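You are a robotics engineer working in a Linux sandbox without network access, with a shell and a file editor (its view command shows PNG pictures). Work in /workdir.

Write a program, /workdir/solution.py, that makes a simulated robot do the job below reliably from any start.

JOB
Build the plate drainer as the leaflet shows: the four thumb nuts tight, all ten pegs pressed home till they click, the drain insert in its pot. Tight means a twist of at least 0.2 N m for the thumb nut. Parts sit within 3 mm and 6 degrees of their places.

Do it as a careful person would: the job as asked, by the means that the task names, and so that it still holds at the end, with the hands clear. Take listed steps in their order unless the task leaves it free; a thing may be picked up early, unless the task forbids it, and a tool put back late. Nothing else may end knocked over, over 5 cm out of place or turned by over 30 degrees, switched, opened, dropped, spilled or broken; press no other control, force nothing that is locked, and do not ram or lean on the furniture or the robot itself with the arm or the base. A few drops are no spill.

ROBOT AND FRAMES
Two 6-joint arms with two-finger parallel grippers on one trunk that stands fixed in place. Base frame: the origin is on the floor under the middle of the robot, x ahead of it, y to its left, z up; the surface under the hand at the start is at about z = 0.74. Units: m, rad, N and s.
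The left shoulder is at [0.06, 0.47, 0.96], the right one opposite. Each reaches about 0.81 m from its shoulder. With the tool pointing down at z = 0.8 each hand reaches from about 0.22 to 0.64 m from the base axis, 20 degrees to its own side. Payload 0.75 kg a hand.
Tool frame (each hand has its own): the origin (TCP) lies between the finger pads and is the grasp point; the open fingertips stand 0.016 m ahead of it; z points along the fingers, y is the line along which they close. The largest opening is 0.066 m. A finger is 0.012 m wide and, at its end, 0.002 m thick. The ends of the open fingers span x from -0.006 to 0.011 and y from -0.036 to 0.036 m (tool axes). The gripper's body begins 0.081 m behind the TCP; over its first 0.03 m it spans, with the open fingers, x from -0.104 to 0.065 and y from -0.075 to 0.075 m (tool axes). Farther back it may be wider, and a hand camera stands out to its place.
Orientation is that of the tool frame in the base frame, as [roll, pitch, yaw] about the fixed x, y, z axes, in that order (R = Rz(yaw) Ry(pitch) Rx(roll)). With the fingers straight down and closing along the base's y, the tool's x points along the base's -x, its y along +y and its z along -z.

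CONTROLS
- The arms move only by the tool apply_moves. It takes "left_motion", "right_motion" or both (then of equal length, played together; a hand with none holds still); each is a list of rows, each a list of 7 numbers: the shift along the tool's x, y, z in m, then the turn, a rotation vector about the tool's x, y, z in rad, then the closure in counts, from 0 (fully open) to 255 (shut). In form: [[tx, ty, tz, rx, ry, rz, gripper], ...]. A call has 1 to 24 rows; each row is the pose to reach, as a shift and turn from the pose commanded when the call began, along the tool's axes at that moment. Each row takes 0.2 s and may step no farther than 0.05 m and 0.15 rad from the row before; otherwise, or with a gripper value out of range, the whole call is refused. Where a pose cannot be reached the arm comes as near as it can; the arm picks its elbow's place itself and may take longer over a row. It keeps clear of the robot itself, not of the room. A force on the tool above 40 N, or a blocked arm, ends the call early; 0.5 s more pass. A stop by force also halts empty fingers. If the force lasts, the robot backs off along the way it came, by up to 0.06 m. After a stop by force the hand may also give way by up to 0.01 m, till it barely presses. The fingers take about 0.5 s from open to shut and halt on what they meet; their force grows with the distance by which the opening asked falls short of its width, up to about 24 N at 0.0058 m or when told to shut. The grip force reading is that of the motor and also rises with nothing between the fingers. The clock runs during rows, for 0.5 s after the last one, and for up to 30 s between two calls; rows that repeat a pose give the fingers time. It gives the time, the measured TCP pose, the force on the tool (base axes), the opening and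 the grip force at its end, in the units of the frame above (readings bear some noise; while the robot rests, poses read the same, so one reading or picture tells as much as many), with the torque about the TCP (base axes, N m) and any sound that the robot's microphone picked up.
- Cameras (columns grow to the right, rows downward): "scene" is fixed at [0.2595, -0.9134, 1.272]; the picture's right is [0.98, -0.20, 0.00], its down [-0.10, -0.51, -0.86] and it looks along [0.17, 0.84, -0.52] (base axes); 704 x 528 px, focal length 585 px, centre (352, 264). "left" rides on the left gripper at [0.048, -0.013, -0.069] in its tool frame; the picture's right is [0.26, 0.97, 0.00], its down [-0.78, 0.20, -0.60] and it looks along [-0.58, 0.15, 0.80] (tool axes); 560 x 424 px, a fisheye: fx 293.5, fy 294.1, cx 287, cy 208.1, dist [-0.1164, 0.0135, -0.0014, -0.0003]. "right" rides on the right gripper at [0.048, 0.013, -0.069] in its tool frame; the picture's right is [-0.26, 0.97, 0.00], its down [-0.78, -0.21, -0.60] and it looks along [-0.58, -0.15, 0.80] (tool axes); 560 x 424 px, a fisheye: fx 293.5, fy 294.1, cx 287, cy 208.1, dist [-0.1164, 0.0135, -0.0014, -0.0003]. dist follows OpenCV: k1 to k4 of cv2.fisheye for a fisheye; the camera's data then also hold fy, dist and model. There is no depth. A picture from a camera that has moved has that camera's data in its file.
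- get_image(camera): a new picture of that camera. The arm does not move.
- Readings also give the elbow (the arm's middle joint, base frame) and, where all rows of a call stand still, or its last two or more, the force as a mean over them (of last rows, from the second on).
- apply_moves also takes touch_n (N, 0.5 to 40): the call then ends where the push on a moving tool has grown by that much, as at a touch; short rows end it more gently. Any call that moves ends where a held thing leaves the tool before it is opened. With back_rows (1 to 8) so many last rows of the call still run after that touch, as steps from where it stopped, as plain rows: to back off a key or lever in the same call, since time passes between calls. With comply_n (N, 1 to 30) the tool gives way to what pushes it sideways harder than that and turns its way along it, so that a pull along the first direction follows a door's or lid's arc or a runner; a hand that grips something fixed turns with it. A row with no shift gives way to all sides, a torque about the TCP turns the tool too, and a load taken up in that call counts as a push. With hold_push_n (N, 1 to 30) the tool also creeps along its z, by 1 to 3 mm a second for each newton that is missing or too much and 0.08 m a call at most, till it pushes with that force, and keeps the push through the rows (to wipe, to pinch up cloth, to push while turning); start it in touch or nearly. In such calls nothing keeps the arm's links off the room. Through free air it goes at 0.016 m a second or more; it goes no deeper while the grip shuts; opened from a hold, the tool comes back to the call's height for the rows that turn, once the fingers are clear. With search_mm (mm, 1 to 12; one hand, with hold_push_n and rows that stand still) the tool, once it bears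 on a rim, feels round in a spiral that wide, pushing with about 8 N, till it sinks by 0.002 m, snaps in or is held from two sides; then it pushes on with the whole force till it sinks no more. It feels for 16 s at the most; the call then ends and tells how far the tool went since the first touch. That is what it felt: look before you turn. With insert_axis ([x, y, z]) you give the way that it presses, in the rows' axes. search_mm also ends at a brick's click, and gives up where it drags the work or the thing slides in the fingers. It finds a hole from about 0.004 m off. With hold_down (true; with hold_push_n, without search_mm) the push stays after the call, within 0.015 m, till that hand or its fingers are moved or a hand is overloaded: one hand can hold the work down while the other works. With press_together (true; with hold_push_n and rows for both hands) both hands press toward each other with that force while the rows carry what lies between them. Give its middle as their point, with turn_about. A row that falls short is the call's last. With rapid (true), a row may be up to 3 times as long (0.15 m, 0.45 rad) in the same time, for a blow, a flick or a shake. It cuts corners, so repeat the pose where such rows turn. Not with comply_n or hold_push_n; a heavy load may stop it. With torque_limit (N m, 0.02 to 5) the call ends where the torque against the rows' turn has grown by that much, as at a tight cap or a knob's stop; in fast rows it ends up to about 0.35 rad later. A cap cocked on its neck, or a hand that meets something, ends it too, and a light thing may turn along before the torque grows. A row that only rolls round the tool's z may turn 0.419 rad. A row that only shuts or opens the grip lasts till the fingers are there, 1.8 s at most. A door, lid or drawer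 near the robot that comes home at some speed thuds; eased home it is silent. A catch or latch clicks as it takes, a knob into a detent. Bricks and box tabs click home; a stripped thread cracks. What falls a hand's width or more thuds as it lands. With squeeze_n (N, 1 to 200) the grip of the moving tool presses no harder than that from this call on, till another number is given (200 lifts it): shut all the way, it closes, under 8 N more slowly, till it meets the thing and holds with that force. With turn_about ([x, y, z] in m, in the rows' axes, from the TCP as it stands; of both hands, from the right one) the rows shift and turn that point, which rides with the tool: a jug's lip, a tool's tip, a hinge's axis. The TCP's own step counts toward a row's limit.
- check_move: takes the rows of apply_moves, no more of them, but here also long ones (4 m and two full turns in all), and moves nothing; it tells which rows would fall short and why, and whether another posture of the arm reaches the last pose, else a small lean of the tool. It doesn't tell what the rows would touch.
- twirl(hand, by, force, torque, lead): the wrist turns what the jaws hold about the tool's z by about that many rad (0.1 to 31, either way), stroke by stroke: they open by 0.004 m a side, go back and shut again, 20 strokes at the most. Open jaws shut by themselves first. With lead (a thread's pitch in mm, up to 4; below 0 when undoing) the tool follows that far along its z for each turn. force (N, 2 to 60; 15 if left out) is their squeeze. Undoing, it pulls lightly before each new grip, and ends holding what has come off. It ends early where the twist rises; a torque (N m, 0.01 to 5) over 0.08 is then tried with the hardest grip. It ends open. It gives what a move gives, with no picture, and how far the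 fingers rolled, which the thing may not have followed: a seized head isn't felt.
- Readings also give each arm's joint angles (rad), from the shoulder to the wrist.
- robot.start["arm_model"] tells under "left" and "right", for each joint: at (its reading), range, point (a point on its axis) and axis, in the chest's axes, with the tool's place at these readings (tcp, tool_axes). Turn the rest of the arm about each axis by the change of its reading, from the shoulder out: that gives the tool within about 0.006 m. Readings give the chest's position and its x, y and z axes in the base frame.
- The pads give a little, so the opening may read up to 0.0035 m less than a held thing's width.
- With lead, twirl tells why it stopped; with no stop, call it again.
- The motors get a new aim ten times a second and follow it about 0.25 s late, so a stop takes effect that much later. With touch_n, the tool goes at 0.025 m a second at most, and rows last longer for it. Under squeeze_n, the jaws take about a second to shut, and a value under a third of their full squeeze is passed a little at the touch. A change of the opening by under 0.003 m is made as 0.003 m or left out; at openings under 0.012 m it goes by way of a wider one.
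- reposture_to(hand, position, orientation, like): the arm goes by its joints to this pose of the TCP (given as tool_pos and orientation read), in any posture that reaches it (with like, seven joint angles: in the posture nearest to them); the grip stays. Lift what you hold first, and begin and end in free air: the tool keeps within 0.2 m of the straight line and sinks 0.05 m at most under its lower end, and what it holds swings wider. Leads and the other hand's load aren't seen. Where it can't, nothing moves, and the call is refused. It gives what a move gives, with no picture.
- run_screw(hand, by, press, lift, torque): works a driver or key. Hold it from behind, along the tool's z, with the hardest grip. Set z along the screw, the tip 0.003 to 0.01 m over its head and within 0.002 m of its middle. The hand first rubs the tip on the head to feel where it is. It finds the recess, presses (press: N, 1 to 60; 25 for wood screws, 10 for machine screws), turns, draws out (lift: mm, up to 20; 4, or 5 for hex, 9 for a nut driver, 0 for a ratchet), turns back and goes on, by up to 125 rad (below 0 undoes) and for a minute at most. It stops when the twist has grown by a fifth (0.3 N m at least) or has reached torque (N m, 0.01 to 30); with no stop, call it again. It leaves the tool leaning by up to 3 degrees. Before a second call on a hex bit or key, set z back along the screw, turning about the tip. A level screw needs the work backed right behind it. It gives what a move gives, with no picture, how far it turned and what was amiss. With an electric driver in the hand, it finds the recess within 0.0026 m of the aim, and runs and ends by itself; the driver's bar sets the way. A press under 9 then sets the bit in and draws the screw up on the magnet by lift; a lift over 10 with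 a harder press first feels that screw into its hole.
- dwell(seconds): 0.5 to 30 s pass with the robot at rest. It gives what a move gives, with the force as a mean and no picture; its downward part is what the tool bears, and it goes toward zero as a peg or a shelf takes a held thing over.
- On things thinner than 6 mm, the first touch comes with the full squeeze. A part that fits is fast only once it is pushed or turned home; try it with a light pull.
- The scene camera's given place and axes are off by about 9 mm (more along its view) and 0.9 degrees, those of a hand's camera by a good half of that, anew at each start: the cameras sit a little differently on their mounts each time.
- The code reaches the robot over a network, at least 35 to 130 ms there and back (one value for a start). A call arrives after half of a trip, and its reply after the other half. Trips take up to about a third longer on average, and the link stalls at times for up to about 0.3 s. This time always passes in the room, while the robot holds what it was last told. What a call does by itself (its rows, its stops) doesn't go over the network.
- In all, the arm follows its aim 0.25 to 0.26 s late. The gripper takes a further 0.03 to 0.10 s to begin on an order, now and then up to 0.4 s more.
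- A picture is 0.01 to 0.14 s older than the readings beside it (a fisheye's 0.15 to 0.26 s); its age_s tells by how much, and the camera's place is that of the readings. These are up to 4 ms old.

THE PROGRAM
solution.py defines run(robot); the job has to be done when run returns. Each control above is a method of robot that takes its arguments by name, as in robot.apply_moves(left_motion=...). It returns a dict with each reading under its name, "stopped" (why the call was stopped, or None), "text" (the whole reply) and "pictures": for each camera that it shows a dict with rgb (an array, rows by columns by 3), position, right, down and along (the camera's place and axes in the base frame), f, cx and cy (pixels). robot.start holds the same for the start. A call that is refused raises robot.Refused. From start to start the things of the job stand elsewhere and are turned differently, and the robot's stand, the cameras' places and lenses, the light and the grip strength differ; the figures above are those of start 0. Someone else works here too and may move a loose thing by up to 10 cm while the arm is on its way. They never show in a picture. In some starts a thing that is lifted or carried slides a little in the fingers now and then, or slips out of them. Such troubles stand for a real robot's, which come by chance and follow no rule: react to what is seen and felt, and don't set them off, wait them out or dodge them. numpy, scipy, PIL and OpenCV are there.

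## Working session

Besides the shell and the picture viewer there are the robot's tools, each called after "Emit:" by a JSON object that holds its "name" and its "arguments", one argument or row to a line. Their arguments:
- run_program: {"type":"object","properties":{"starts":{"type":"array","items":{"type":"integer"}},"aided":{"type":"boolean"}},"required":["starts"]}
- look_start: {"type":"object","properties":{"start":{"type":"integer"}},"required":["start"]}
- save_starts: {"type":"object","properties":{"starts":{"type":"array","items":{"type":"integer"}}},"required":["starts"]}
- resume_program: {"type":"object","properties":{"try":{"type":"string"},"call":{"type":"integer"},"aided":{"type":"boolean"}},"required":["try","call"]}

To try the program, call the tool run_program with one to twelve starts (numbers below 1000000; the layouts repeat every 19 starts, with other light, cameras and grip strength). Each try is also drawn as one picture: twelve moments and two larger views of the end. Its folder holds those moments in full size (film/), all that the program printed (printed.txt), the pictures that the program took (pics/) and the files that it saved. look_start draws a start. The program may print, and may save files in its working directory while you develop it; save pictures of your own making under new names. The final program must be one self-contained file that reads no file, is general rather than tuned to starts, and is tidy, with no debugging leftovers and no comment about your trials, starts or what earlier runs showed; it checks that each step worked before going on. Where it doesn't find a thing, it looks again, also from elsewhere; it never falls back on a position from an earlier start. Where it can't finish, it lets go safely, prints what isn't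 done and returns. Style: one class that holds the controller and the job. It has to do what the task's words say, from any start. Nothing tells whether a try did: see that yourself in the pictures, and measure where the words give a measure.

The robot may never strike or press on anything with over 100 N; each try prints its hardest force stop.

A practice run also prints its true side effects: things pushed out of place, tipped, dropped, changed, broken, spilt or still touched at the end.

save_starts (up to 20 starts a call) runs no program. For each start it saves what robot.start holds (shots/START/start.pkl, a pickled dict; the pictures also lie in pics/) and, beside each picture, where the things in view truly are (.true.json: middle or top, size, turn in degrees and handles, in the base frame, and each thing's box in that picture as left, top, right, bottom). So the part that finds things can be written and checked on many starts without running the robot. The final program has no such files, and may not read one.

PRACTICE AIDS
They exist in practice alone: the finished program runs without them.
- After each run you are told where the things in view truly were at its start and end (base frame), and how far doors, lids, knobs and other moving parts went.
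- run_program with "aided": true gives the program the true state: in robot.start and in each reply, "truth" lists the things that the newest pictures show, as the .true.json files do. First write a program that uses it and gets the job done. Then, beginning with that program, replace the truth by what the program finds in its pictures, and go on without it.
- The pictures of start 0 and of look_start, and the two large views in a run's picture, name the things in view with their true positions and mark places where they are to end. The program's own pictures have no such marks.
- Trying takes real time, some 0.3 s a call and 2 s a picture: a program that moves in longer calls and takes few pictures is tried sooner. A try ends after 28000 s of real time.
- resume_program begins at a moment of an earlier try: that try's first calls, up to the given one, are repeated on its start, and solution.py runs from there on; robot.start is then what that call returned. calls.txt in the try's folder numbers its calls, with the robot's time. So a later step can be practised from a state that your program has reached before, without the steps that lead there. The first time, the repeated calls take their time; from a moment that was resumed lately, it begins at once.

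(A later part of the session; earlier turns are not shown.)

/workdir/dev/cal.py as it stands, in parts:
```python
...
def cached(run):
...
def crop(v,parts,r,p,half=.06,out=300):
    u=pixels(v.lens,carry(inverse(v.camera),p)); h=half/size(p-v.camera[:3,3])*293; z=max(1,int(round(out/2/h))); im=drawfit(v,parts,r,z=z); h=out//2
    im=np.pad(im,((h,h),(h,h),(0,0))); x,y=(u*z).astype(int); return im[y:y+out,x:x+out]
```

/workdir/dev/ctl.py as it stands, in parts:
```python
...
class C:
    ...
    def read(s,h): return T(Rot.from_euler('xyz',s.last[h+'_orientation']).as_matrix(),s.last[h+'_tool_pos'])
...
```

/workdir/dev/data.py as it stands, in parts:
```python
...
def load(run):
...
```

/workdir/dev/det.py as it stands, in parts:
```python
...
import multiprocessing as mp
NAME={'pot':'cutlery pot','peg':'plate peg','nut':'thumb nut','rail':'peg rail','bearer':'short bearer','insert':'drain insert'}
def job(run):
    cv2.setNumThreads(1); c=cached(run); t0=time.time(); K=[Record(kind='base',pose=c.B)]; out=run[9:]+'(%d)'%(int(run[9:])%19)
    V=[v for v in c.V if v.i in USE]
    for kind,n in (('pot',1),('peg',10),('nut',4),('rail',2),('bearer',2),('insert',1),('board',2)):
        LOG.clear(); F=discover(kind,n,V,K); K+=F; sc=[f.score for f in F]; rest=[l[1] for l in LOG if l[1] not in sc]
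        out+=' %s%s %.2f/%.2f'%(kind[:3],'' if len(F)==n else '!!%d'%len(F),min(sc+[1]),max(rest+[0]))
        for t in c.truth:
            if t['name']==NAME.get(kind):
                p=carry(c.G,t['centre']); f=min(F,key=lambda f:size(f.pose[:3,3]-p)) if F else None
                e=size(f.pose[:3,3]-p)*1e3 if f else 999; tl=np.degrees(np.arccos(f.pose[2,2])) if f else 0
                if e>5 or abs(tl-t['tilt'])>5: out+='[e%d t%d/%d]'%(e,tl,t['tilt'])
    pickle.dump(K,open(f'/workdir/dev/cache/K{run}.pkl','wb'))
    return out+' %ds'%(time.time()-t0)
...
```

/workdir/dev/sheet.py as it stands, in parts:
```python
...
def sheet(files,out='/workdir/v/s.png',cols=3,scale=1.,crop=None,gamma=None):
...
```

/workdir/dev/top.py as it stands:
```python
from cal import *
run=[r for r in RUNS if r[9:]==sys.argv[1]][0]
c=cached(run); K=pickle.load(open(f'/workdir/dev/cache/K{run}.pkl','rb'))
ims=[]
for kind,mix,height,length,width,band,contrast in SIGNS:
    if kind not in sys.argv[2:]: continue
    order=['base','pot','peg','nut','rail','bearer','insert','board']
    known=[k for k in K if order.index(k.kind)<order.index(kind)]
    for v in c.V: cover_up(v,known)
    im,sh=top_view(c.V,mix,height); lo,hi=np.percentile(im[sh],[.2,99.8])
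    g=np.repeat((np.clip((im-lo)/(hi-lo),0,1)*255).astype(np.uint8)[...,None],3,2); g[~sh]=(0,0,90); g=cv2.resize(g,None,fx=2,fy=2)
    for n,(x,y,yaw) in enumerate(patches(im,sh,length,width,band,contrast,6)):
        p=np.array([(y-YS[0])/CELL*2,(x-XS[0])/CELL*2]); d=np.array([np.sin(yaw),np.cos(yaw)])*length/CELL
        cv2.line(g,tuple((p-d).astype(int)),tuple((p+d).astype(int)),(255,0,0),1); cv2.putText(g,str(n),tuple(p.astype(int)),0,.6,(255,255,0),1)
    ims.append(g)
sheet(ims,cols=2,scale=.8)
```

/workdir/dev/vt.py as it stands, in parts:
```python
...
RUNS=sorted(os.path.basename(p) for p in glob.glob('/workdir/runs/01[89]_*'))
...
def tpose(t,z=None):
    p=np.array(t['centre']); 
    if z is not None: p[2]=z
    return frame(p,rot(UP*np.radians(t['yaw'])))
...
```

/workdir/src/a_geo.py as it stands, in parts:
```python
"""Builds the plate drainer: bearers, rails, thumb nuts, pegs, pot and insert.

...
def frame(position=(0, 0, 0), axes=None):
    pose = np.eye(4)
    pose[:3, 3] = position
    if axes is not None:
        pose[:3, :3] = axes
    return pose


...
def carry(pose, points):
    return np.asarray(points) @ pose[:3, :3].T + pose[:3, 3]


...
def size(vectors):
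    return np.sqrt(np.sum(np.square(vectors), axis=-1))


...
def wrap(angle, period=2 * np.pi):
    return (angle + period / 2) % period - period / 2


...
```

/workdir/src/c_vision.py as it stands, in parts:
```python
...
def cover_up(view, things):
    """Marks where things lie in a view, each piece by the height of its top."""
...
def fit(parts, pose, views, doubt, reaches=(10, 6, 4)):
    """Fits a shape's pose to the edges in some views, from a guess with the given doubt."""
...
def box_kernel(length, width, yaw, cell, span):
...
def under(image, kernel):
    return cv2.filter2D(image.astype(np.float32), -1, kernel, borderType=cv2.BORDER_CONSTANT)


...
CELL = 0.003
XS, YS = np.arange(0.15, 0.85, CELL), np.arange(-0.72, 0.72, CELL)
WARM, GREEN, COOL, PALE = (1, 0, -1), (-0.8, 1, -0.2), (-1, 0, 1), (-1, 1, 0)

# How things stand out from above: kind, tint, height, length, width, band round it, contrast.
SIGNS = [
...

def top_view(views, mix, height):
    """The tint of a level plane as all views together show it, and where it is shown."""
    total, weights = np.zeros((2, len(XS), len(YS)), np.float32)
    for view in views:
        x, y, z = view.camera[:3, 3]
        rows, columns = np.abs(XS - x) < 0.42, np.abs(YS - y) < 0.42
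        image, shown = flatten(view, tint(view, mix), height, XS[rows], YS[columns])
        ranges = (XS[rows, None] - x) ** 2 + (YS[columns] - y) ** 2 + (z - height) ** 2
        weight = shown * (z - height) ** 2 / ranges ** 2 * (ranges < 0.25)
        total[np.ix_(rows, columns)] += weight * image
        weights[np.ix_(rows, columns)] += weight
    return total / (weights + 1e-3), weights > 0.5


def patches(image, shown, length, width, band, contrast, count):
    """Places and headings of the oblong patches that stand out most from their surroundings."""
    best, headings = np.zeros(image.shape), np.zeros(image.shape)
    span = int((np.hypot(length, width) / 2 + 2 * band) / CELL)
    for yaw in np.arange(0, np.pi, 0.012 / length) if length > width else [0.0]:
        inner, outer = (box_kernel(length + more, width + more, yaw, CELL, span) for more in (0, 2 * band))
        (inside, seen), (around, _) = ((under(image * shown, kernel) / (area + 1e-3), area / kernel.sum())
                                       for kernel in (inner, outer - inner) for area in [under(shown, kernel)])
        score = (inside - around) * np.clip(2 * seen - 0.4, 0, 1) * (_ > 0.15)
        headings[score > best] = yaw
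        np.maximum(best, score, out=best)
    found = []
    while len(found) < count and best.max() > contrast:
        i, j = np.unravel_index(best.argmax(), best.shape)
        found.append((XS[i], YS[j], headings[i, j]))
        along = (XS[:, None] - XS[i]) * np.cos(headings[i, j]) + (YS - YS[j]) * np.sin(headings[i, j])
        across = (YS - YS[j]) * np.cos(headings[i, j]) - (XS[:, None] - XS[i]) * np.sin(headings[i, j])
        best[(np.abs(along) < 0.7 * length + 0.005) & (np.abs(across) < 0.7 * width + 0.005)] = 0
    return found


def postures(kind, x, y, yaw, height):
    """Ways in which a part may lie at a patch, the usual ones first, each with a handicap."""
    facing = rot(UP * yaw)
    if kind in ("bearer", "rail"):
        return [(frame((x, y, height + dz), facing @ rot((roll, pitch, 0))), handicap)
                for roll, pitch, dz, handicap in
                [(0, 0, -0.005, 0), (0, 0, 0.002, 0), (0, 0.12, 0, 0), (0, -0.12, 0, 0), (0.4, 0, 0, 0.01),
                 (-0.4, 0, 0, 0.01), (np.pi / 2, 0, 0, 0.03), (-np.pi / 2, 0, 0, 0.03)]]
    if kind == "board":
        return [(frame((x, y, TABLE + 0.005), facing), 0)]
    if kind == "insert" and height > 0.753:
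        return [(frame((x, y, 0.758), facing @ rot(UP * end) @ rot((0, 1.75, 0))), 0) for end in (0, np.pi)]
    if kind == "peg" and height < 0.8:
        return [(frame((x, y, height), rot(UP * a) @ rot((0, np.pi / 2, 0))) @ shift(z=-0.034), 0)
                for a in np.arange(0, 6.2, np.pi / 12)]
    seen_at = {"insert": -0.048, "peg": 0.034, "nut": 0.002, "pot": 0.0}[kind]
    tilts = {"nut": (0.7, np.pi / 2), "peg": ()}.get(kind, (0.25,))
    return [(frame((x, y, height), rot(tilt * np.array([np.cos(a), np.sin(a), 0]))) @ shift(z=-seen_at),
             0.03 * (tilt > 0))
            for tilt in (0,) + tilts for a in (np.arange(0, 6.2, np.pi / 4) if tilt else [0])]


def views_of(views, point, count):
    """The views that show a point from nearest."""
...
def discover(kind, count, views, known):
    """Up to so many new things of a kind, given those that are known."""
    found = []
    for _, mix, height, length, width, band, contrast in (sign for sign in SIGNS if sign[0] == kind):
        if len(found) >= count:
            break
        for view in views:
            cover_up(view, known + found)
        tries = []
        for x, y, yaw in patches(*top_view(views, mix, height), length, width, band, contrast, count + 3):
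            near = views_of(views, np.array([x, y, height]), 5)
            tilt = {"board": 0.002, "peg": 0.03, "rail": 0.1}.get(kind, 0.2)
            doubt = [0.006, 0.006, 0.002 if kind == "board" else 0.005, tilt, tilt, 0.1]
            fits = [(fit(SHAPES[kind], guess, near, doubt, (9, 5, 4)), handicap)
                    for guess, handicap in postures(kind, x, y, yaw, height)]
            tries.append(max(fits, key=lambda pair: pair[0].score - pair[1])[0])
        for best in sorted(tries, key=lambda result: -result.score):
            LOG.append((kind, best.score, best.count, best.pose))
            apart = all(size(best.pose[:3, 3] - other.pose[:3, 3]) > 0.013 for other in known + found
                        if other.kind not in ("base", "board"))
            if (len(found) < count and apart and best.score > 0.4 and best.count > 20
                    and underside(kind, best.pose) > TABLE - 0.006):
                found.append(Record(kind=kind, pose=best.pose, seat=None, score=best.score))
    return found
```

View /workdir/v/s.png

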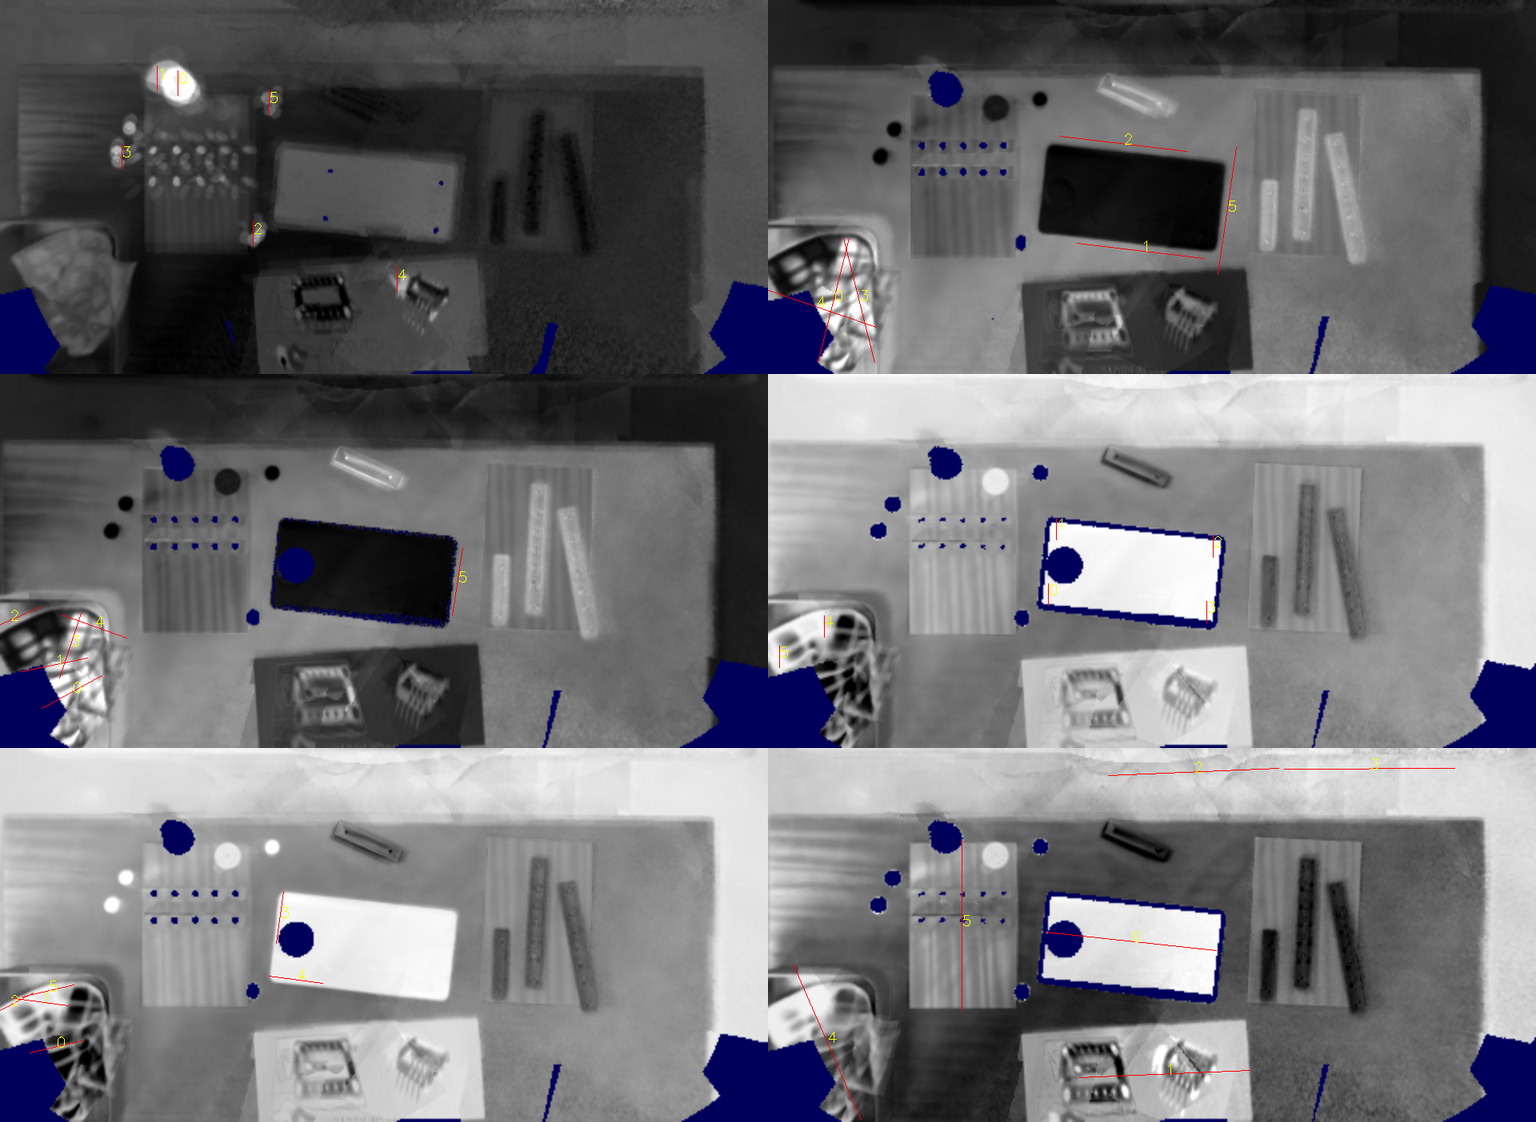

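```bash
cd /workdir; python3 - <<'EOF'
s=open('src/c_vision.py').read()
a=s.index('def patches('); b=s.index('def postures(')
s=s[:a]+'''def patches(image, shown, length, width, band, count):
    """Places and headings of the plain oblongs that stand out most on all their sides."""
    best, headings = np.zeros((2,) + image.shape)
    span = int((np.hypot(length, width) / 2 + 2 * band) / CELL)
    steps = np.arange(-span, span + 1)
    layers = np.dstack([shown, image * shown, image ** 2 * shown])
    for yaw in np.arange(0, np.pi, 0.012 / length) if length > width else [0.0]:
        inner = box_kernel(length, width, yaw, CELL, span)
        area, inside, square = np.moveaxis(under(layers, inner / inner.sum()), -1, 0)
        inside, square = inside / (area + 1e-4), square / (area + 1e-4)
        drops = []
        for turn, sides in ((0, (length + 2 * band, width)), (np.pi / 2, (length, width + 2 * band))):
            flanks = box_kernel(*sides, yaw, CELL, span) - inner
            ahead = steps[:, None] * np.cos(yaw + turn) + steps * np.sin(yaw + turn) > 0
            for flank in (flanks * ahead, flanks * ~ahead):
                seen, total = np.moveaxis(under(layers[..., :2], flank / flank.sum()), -1, 0)
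                drops.append((inside * seen - total) / (seen + 0.05))
        drops = np.sort(drops, 0)
        score = (np.average(drops, 0, (3, 3, 1, 0)) * np.clip(2 * area - 0.4, 0, 1)
                 / (np.sqrt(np.abs(square - inside ** 2)) + 0.08))
        headings[score > best] = yaw
        np.maximum(best, score, out=best)
    found = []
    while len(found) < count and best.max() > 0.12:
        i, j = np.unravel_index(best.argmax(), best.shape)
        yaw = headings[i, j]
        found.append((XS[i], YS[j], yaw))
        along = (XS[:, None] - XS[i]) * np.cos(yaw) + (YS - YS[j]) * np.sin(yaw)
        across = (YS - YS[j]) * np.cos(yaw) - (XS[:, None] - XS[i]) * np.sin(yaw)
        best[(np.abs(along) < 0.6 * length + 0.005) & (np.abs(across) < 0.6 * width + 0.005)] = 0
    return found


'''+s[b:]
a=s.index('# How things stand'); b=s.index('def top_view')
s=s[:a]+'''# How things stand out from above: kind, tint, height, length, width, band round it.
SIGNS = [
    ("pot", GREEN, 0.785, 0.046, 0.046, 0.020),
    ("peg", GREEN, 0.827, 0.009, 0.009, 0.008),
    ("nut", GREEN, 0.753, 0.018, 0.018, 0.012),
    ("peg", GREEN, 0.752, 0.011, 0.011, 0.008),
    ("rail", WARM, 0.759, 0.240, 0.028, 0.010),
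    ("bearer", WARM, 0.755, 0.128, 0.024, 0.010),
    ("insert", COOL, 0.750, 0.040, 0.040, 0.015),
    ("insert", COOL, 0.756, 0.100, 0.012, 0.015),
    ("board", PALE, 0.750, 0.320, 0.200, 0.020),
]


'''+s[b:]
s=s.replace("band, contrast in (sign","band in (sign").replace("band, contrast, count + 3)","band, count + 4)")
s=s.replace("tries.append(max(fits, key=lambda pair: pair[0].score - pair[1])[0])","tries.append(max(fits, key=lambda pair: pair[0].score - pair[1])[0]); tries[-1].rank = len(tries) - 1").replace("score=best.score))\n    return found","score=best.score, rank=best.rank))\n    return found")
open('src/c_vision.py','w').write(s)
s=open('dev/top.py').read().replace('band,contrast,6','band,6').replace('band,contrast in','band in'); open('dev/top.py','w').write(s)
s=open('dev/det.py').read().replace("max(rest+[0]))","max(rest+[0]))+'r%d'%max([f.rank for f in F]+[0])"); open('dev/det.py','w').write(s)
EOF
time ./py dev/det.py
```

```text
19(0) pot 0.86/0.09r0 peg 0.73/0.19r9 nut 0.79/0.23r3 rai 0.75/0.22r1 bea!!1 0.76/0.38r0[e335 t0/0] ins 0.49/0.22r0 boa 0.72/0.32r3 14s
20(1) pot 0.88/0.12r0 peg 0.67/0.26r9 nut 0.61/0.24r3[e4 t45/57] rai 0.79/0.28r1 bea 0.74/0.26r5 ins 0.65/0.19r0 boa 0.72/0.38r3 14s
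21(2) pot 0.87/0.84r0 peg 0.60/0.17r9 nut 0.79/0.22r3 rai 0.81/0.27r1 bea 0.77/0.30r1 ins 0.55/0.21r0 boa 0.69/0.36r3 15s
22(3) pot 0.84/0.10r0 peg 0.68/0.18r9 nut 0.80/0.26r3 rai 0.81/0.36r1 bea 0.65/0.29r1 ins 0.60/0.16r0 boa 0.74/0.45r2 14s
23(4) pot 0.87/0.08r0 peg 0.73/0.29r9 nut 0.78/0.26r3 rai 0.82/0.24r2 bea!!0 1.00/0.52r0[e999 t0/0][e999 t0/0] ins 0.56/0.23r0 boa 0.71/0.35r3 16s
24(5) pot!!0 1.00/0.36r0[e999 t0/12] peg 0.62/0.22r9 nut 0.73/0.16r3 rai 0.78/0.37r1 bea 0.73/0.23r1 ins 0.67/0.24r0 boa 0.69/0.31r4 16s
25(6) pot!!0 1.00/0.35r0[e999 t0/15] peg 0.67/0.17r9 nut 0.80/0.25r3 rai 0.71/0.41r2 bea 0.74/0.28r1 ins 0.64/0.23r0 boa!!1 0.71/0.33r2 20s
26(7) pot!!0 1.00/0.26r0[e999 t0/0] peg 0.58/0.19r9 nut 0.71/0.26r3 rai 0.71/0.46r1 bea!!1 0.69/0.25r0[e291 t0/0] ins 0.45/0.18r0[e5 t0/0] boa 0.73/0.36r2 20s
27(8) pot!!0 1.00/0.22r0[e999 t0/0] peg 0.65/0.22r9 nut 0.80/0.28r3 rai 0.45/0.27r2[e14 t79/0] bea!!1 0.76/0.32r0[e363 t1/0] ins 0.75/0.27r3 boa 0.71/0.37r3 24s
28(9) pot 0.78/0.10r0 peg 0.65/0.24r9 nut 0.75/0.25r3 rai 0.67/0.28r1 bea 0.71/0.31r1[e1 t5/0][e0 t5/0] ins 0.64/0.21r0 boa 0.65/0.49r3 22s
29(10) pot 0.80/0.14r0 peg 0.64/0.25r9 nut 0.77/0.24r3[e0 t16/24] rai 0.82/0.24r2 bea 0.80/0.41r1 ins 0.80/0.24r0 boa 0.76/0.35r2 23s
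30(11) pot 0.83/0.14r0 peg 0.68/0.26r9 nut 0.67/0.23r3 rai 0.74/0.34r1 bea!!1 0.79/0.28r0[e239 t3/0] ins 0.69/0.22r0 boa 0.67/0.34r2 23s
31(12) pot 0.61/0.29r0[e5 t1/0] peg 0.61/0.25r9 nut 0.78/0.23r3 rai 0.84/0.31r1 bea 0.79/0.27r1 ins 0.62/0.18r0 boa 0.70/0.34r2 22s
33(14) pot!!0 1.00/0.25r0[e999 t0/0] peg 0.58/0.16r9 nut 0.68/0.32r3 rai 0.82/0.40r2 bea 0.81/0.34r1 ins 0.69/0.25r0 boa 0.70/0.37r3 22s
34(15) pot 0.84/0.18r1 peg 0.69/0.22r9 nut 0.70/0.20r3[e2 t29/23] rai 0.71/0.36r2[e2 t4/10] bea 0.74/0.46r1 ins 0.55/0.18r0 boa 0.74/0.34r2 23s
35(16) pot 0.83/0.09r0 peg 0.67/0.31r9 nut 0.65/0.22r3 rai 0.70/0.30r1 bea 0.68/0.25r2 ins 0.52/0.24r0 boa 0.60/0.57r3 23s
36(17) pot 0.83/0.13r1 peg 0.71/0.20r9 nut 0.79/0.21r3 rai!!1 0.70/0.20r0[e143 t0/0] bea 0.73/0.25r3 ins 0.55/0.19r0 boa 0.73/0.32r3 24s
37(18) pot 0.85/0.16r0 peg 0.65/0.21r9 nut 0.79/0.18r3 rai!!0 1.00/0.38r0[e999 t0/0][e999 t0/0] bea 0.72/0.40r2 ins 0.52/0.15r0 boa 0.50/0.34r5 23s
real	3m8.854s
user	6m12.346s
sys	0m0.392s
```

```bash
cd /workdir; cat > dev/top.py <<'EOF'
from cal import *
ims=[]
NAME={'pot':'cutlery pot','peg':'plate peg','nut':'thumb nut','rail':'peg rail','bearer':'short bearer','insert':'drain insert','board':''}
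for arg in sys.argv[1:]:
  n,want=arg.split(':'); run=[r for r in RUNS if r[9:]==n][0]
  c=cached(run); K=pickle.load(open(f'/workdir/dev/cache/K{run}.pkl','rb'))
  for kind,mix,height,length,width,band in SIGNS:
    if kind!=want: continue
    order=['base','pot','peg','nut','rail','bearer','insert','board']
    known=[k for k in K if order.index(k.kind)<order.index(kind)]
    for v in c.V: cover_up(v,known)
    im,sh=top_view(c.V,mix,height); lo,hi=np.percentile(im[sh],[.2,99.8])
    g=np.repeat((np.clip((im-lo)/(hi-lo),0,1)*255).astype(np.uint8)[...,None],3,2); g[~sh]=(0,0,90); g=cv2.resize(g,None,fx=2,fy=2)
    px=lambda x,y:np.array([(y-YS[0])/CELL*2,(x-XS[0])/CELL*2])
    for n,(x,y,yaw) in enumerate(patches(im,sh,length,width,band,6)):
        p=px(x,y); d=np.array([np.sin(yaw),np.cos(yaw)])*length/CELL
        cv2.line(g,tuple((p-d).astype(int)),tuple((p+d).astype(int)),(255,0,0),1); cv2.putText(g,str(n),tuple(p.astype(int)),0,.6,(255,255,0),1)
        tl=[t for t in c.truth if t['name']==NAME[kind]]
        for t in tl:
            q=carry(c.G,t['centre'])
            if size(q[:2]-[x,y])<.04: print(arg,n,'off',(np.array([x,y,height])-q)*1e3,'yaw',np.degrees(wrap(yaw-np.radians(t['yaw']),np.pi)).round(1),'tilt',t['tilt'])
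    cv2.putText(g,arg,(10,20),0,.7,(0,255,0),1); ims.append(g[40:400,60:900])
sheet(ims,cols=2,scale=.9)
EOF
./py dev/top.py 19:bearer 23:bearer 26:bearer 27:bearer 30:bearer 37:rail 26:pot 33:pot
```

```text
19:bearer 0 off [ 0.69  4.12 -3.  ] yaw -0.7 tilt 0
26:bearer 0 off [ 4.22  0.8  -3.  ] yaw 2.9 tilt 0
27:bearer 0 off [-0.46  0.64 -3.  ] yaw -0.6 tilt 0
30:bearer 0 off [ 1.69  1.65 -3.  ] yaw -0.6 tilt 0
26:pot 0 off [-4.46 24.1   5.  ] yaw 87.0 tilt 0
26:pot 5 off [ -4.46 -32.9    5.  ] yaw 87.0 tilt 0
33:pot 0 off [35.87 -3.3  -5.  ] yaw 40.0 tilt 0
33:pot 1 off [-18.13  -0.3   -5.  ] yaw 40.0 tilt 0
```

View /workdir/v/s.png

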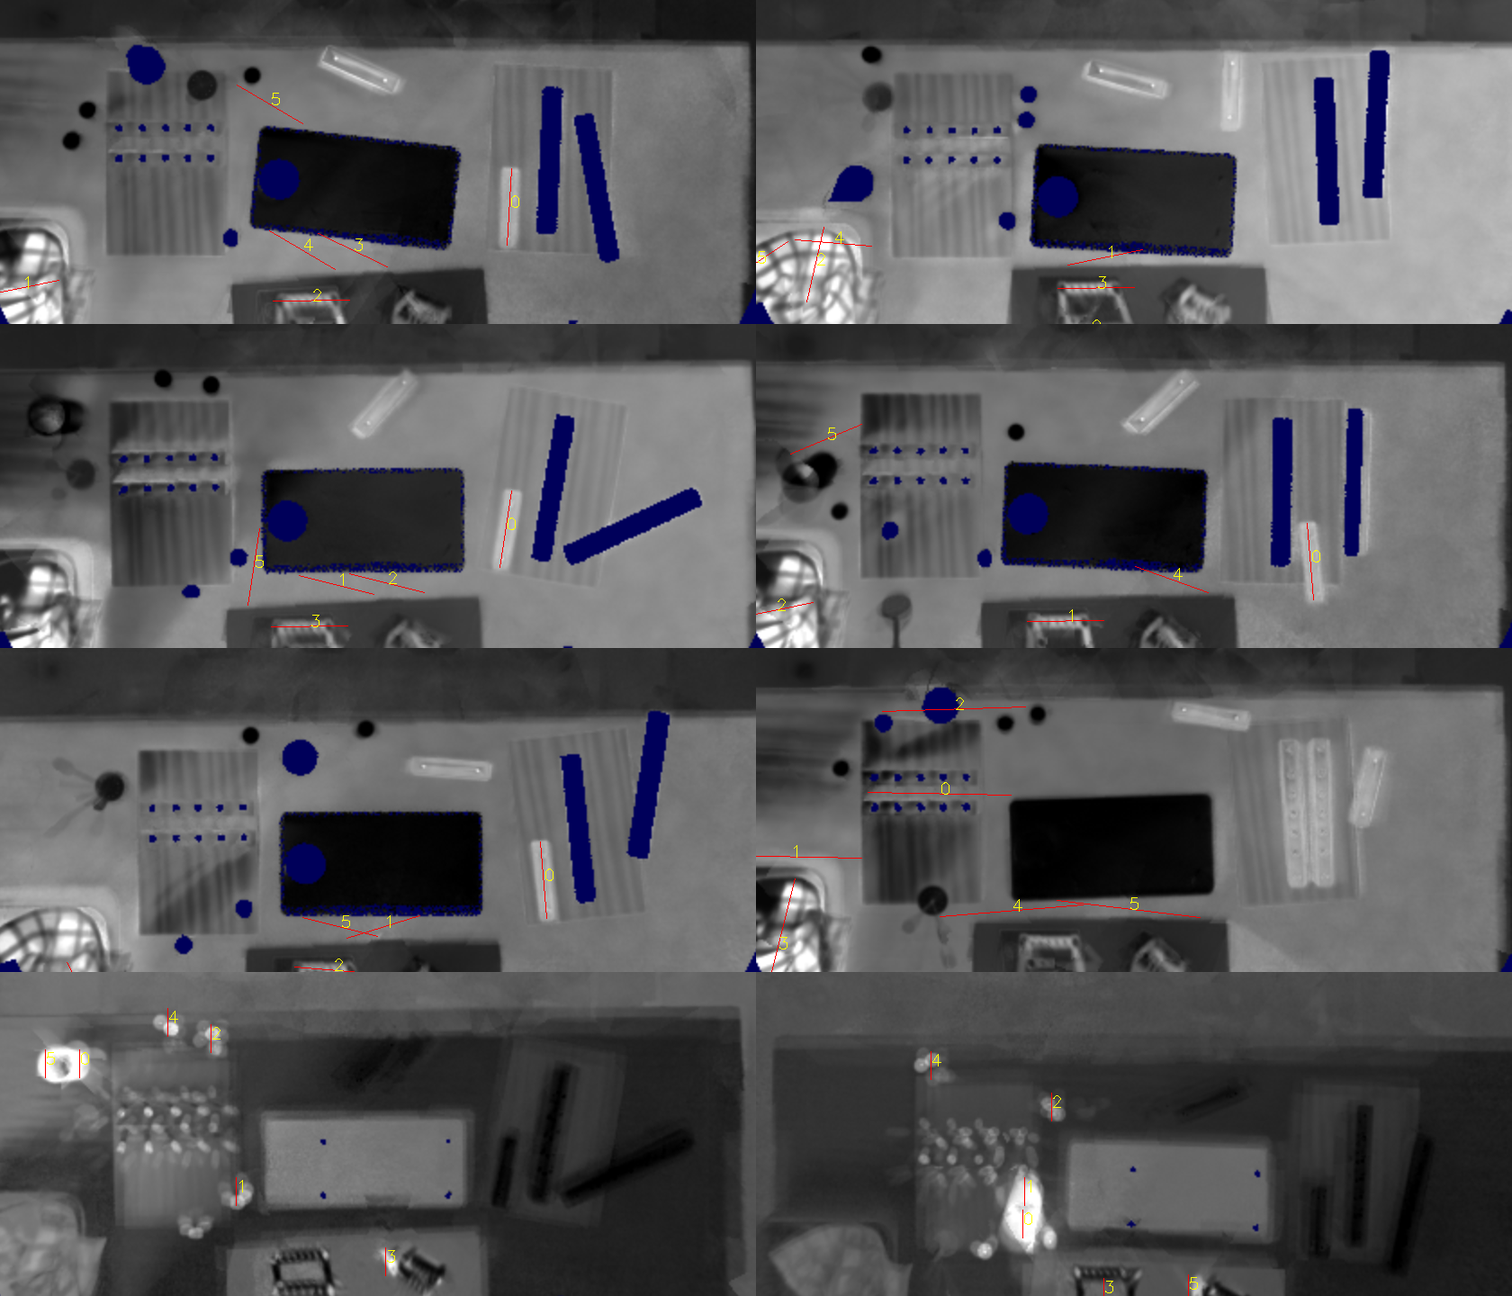

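```bash
cd /workdir; python3 - <<'EOF'
s=open('src/c_vision.py').read()
s=s.replace("""    layers = np.dstack([shown, image * shown, image ** 2 * shown])
""","""    image = np.maximum(image, np.median(image[shown]))
    layers = np.dstack([shown, image * shown, image ** 2 * shown])
""")
s=s.replace("drops = np.sort(drops, 0)","drops = np.minimum(np.sort(drops, 0), 0.25)")
s=s.replace("/ (np.sqrt(np.abs(square - inside ** 2)) + 0.08))","/ (np.sqrt(np.abs(square - inside ** 2)) + 0.1))")
s=s.replace('("pot", GREEN, 0.785, 0.046, 0.046, 0.020),','("pot", GREEN, 0.785, 0.075, 0.075, 0.030),\n    ("pot", GREEN, 0.760, 0.060, 0.060, 0.030),')
s=s.replace("""            doubt = [0.006, 0.006, 0.002 if kind == "board" else 0.005, tilt, tilt, 0.1]
            fits = [(fit(SHAPES[kind], guess, near, doubt, (9, 5, 4)), handicap)""","""            doubt = [0.008, 0.008, 0.002 if kind == "board" else 0.005, tilt, tilt, 0.1]
            reaches = (24, 14, 8, 4) if kind == "pot" else (9, 5, 4)
            fits = [(fit(SHAPES[kind], guess, near, doubt, reaches), handicap)""")
s=s.replace('''    return [(frame((x, y, height), rot(tilt''','''    height = 0.785 if kind == "pot" else height
    return [(frame((x, y, height), rot(tilt''')
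open('src/c_vision.py','w').write(s)
EOF
time ./py dev/det.py
```

```text
19(0) pot 0.86/0.10r0 peg 0.73/0.24r9 nut 0.79/0.26r3 rai 0.75/0.22r1 bea!!1 0.76/0.32r0[e335 t0/0] ins 0.49/0.23r0 boa!!1 0.81/0.32r3 19s
20(1) pot 0.89/0.10r0 peg 0.67/0.26r9 nut 0.60/0.22r3[e4 t44/57] rai 0.79/0.25r1 bea 0.74/0.22r2 ins 0.65/0.20r0 boa!!1 0.72/0.36r1 19s
21(2) pot 0.85/0.09r0 peg 0.61/0.17r9 nut 0.79/0.24r3 rai 0.81/0.27r1 bea 0.77/0.26r1 ins 0.55/0.25r0 boa!!1 0.69/0.33r1 20s
22(3) pot 0.84/0.08r0 peg 0.68/0.19r9 nut 0.80/0.26r3 rai 0.81/0.36r1 bea 0.65/0.20r1 ins 0.60/0.19r0 boa 0.44/0.44r5 20s
23(4) pot 0.88/0.08r0 peg 0.73/0.29r9 nut 0.78/0.25r3 rai 0.82/0.24r1 bea!!1 0.76/0.28r5[e174 t0/0] ins 0.55/0.26r0 boa!!0 1.00/0.37r0 23s
24(5) pot 0.87/0.29r0 peg 0.61/0.22r9 nut 0.73/0.16r3 rai 0.78/0.31r1 bea 0.73/0.24r1 ins 0.67/0.23r0 boa!!1 0.75/0.37r1 22s
25(6) pot 0.89/0.89r0 peg 0.67/0.17r9 nut 0.80/0.25r3 rai 0.72/0.30r1 bea 0.74/0.17r1 ins 0.64/0.19r0 boa!!1 0.74/0.37r1 22s
26(7) pot 0.72/0.10r0 peg 0.58/0.24r9 nut 0.71/0.20r3 rai 0.71/0.46r1 bea 0.69/0.29r5 ins 0.45/0.18r0[e5 t0/0] boa 0.43/0.38r4 23s
27(8) pot 0.85/0.07r0 peg 0.66/0.22r9 nut 0.80/0.21r3 rai 0.45/0.26r1[e14 t80/0] bea 0.76/0.52r4 ins 0.76/0.28r1 boa 0.56/0.35r2 25s
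28(9) pot 0.77/0.10r0 peg 0.65/0.24r9 nut 0.75/0.25r3 rai 0.67/0.29r1 bea 0.71/0.26r1[e1 t5/0][e0 t5/0] ins 0.65/0.23r0 boa!!0 1.00/0.39r0 23s
29(10) pot 0.82/0.11r0 peg 0.63/0.25r9 nut 0.77/0.24r3[e0 t16/24] rai 0.82/0.36r1 bea 0.80/0.25r1 ins 0.80/0.25r0 boa!!1 0.74/0.35r3 23s
30(11) pot 0.83/0.13r0 peg 0.68/0.26r9 nut 0.67/0.24r3 rai 0.74/0.34r1 bea 0.79/0.29r1 ins 0.69/0.21r0 boa!!1 0.77/0.34r2 24s
31(12) pot 0.78/0.11r0 peg 0.61/0.26r9 nut 0.78/0.23r3 rai 0.84/0.30r1 bea 0.79/0.27r1 ins 0.62/0.22r0 boa!!1 0.70/0.35r2 24s
33(14) pot 0.82/0.82r4 peg 0.59/0.18r9 nut 0.79/0.31r3 rai 0.82/0.37r1 bea 0.81/0.31r1 ins 0.69/0.25r0 boa!!1 0.73/0.36r2 24s
34(15) pot 0.85/0.10r0 peg 0.69/0.21r9 nut 0.70/0.20r3[e2 t29/23] rai 0.71/0.31r2[e2 t4/10] bea 0.74/0.30r1 ins 0.55/0.26r0 boa!!1 0.71/0.35r1 18s
35(16) pot 0.83/0.08r0 peg 0.67/0.31r9 nut 0.65/0.20r3 rai 0.70/0.29r1 bea 0.69/0.30r1 ins 0.52/0.24r0 boa!!1 0.75/0.38r1 18s
36(17) pot 0.84/0.10r0 peg 0.71/0.20r9 nut 0.79/0.22r3 rai!!1 0.70/0.35r0[e143 t0/0] bea 0.73/0.22r2 ins 0.55/0.18r0 boa!!1 0.75/0.32r1 15s
37(18) pot 0.85/0.09r0 peg 0.65/0.21r9 nut 0.79/0.18r3 rai!!1 0.74/0.34r4[e48 t2/0] bea 0.72/0.32r1 ins 0.51/0.17r0 boa!!1 0.84/0.32r1 15s
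real	3m17.934s
user	6m29.186s
sys	0m0.631s
```

```bash
cd /workdir; ./py dev/top.py 19:bearer 23:bearer 36:rail 37:rail 27:rail 26:insert; cp v/s.png v/t.png; cat > /tmp/a.py <<'EOF'
from cal import *
ims=[]
for n,name,kind,pick in (('19','short bearer','bearer',0),('23','short bearer','bearer',0),('27','peg rail','rail',1),('26','drain insert','insert',0)):
    run=[r for r in RUNS if r[9:]==n][0]; c=cached(run)
    L=sorted([t for t in c.truth if t['name']==name],key=lambda t:t['centre'][1]); t=L[-1] if pick else L[0]
    P=c.G@tpose(t); V=views_of(c.V,P[:3,3],5); r=fit(SHAPES[kind],P,V,[.008,.008,.005,.2,.2,.1],(9,5,4)); print(n,r.score,gap(P,r.pose)*1e3,t)
    ims+=[crop(v,SHAPES[kind],r,P[:3,3],.09 if kind!='rail' else .13) for v in V]
sheet(ims,cols=5)
EOF
./py /tmp/a.py
```

```text
19:bearer 0 off [ 0.69  4.12 -3.  ] yaw -0.7 tilt 0
23:bearer 5 off [ 3.98 -1.11  7.  ] yaw -0.7 tilt 0
36:rail 0 off [ 2.15 -2.58  0.  ] yaw -0.1 tilt 0
36:rail 5 off [-3.85 21.42  0.  ] yaw 14.2 tilt 0
37:rail 4 off [3.04 6.59 0.  ] yaw -4.4 tilt 0
27:rail 0 off [-1.16  1.93  0.  ] yaw -1.4 tilt 0
27:rail 1 off [ -3.94 -11.16  10.  ] yaw -0.4 tilt 0
26:insert 0 off [ -5.98   1.87 -40.  ] yaw -30.0 tilt 0
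19 0.7334263866851936 [ -0.96  -0.55  -0.37  -5.46 -18.21  10.48] {'name': 'short bearer', 'centre': [0.327, -0.031, 0.748], 'size': [0.128, 0.026, 0.016], 'yaw': 66.0, 'tilt': 0, 'foot_top_z': [0.74, 0.756]}
23 0.7421849672167987 [  0.24  -0.03  -0.19   0.15 -20.28   4.48] {'name': 'short bearer', 'centre': [0.338, -0.014, 0.748], 'size': [0.128, 0.026, 0.016], 'yaw': -106.0, 'tilt': 0, 'foot_top_z': [0.74, 0.756]}
27 0.7519213159033795 [-3.11 -0.17 -0.22 21.7  -8.64  6.45] {'name': 'peg rail', 'centre': [0.478, 0.376, 0.749], 'size': [0.24, 0.028, 0.018], 'yaw': 178.0, 'tilt': 0, 'foot_top_z': [0.74, 0.758]}
26 0.46061224464749795 [-1.   -2.63  3.2  42.04 54.15  3.39] {'name': 'drain insert', 'centre': [0.452, -0.506, 0.79], 'size': [0.049, 0.049, 0.1], 'yaw': 30.0, 'tilt': 0, 'foot_top_z': [0.74, 0.84]}
```

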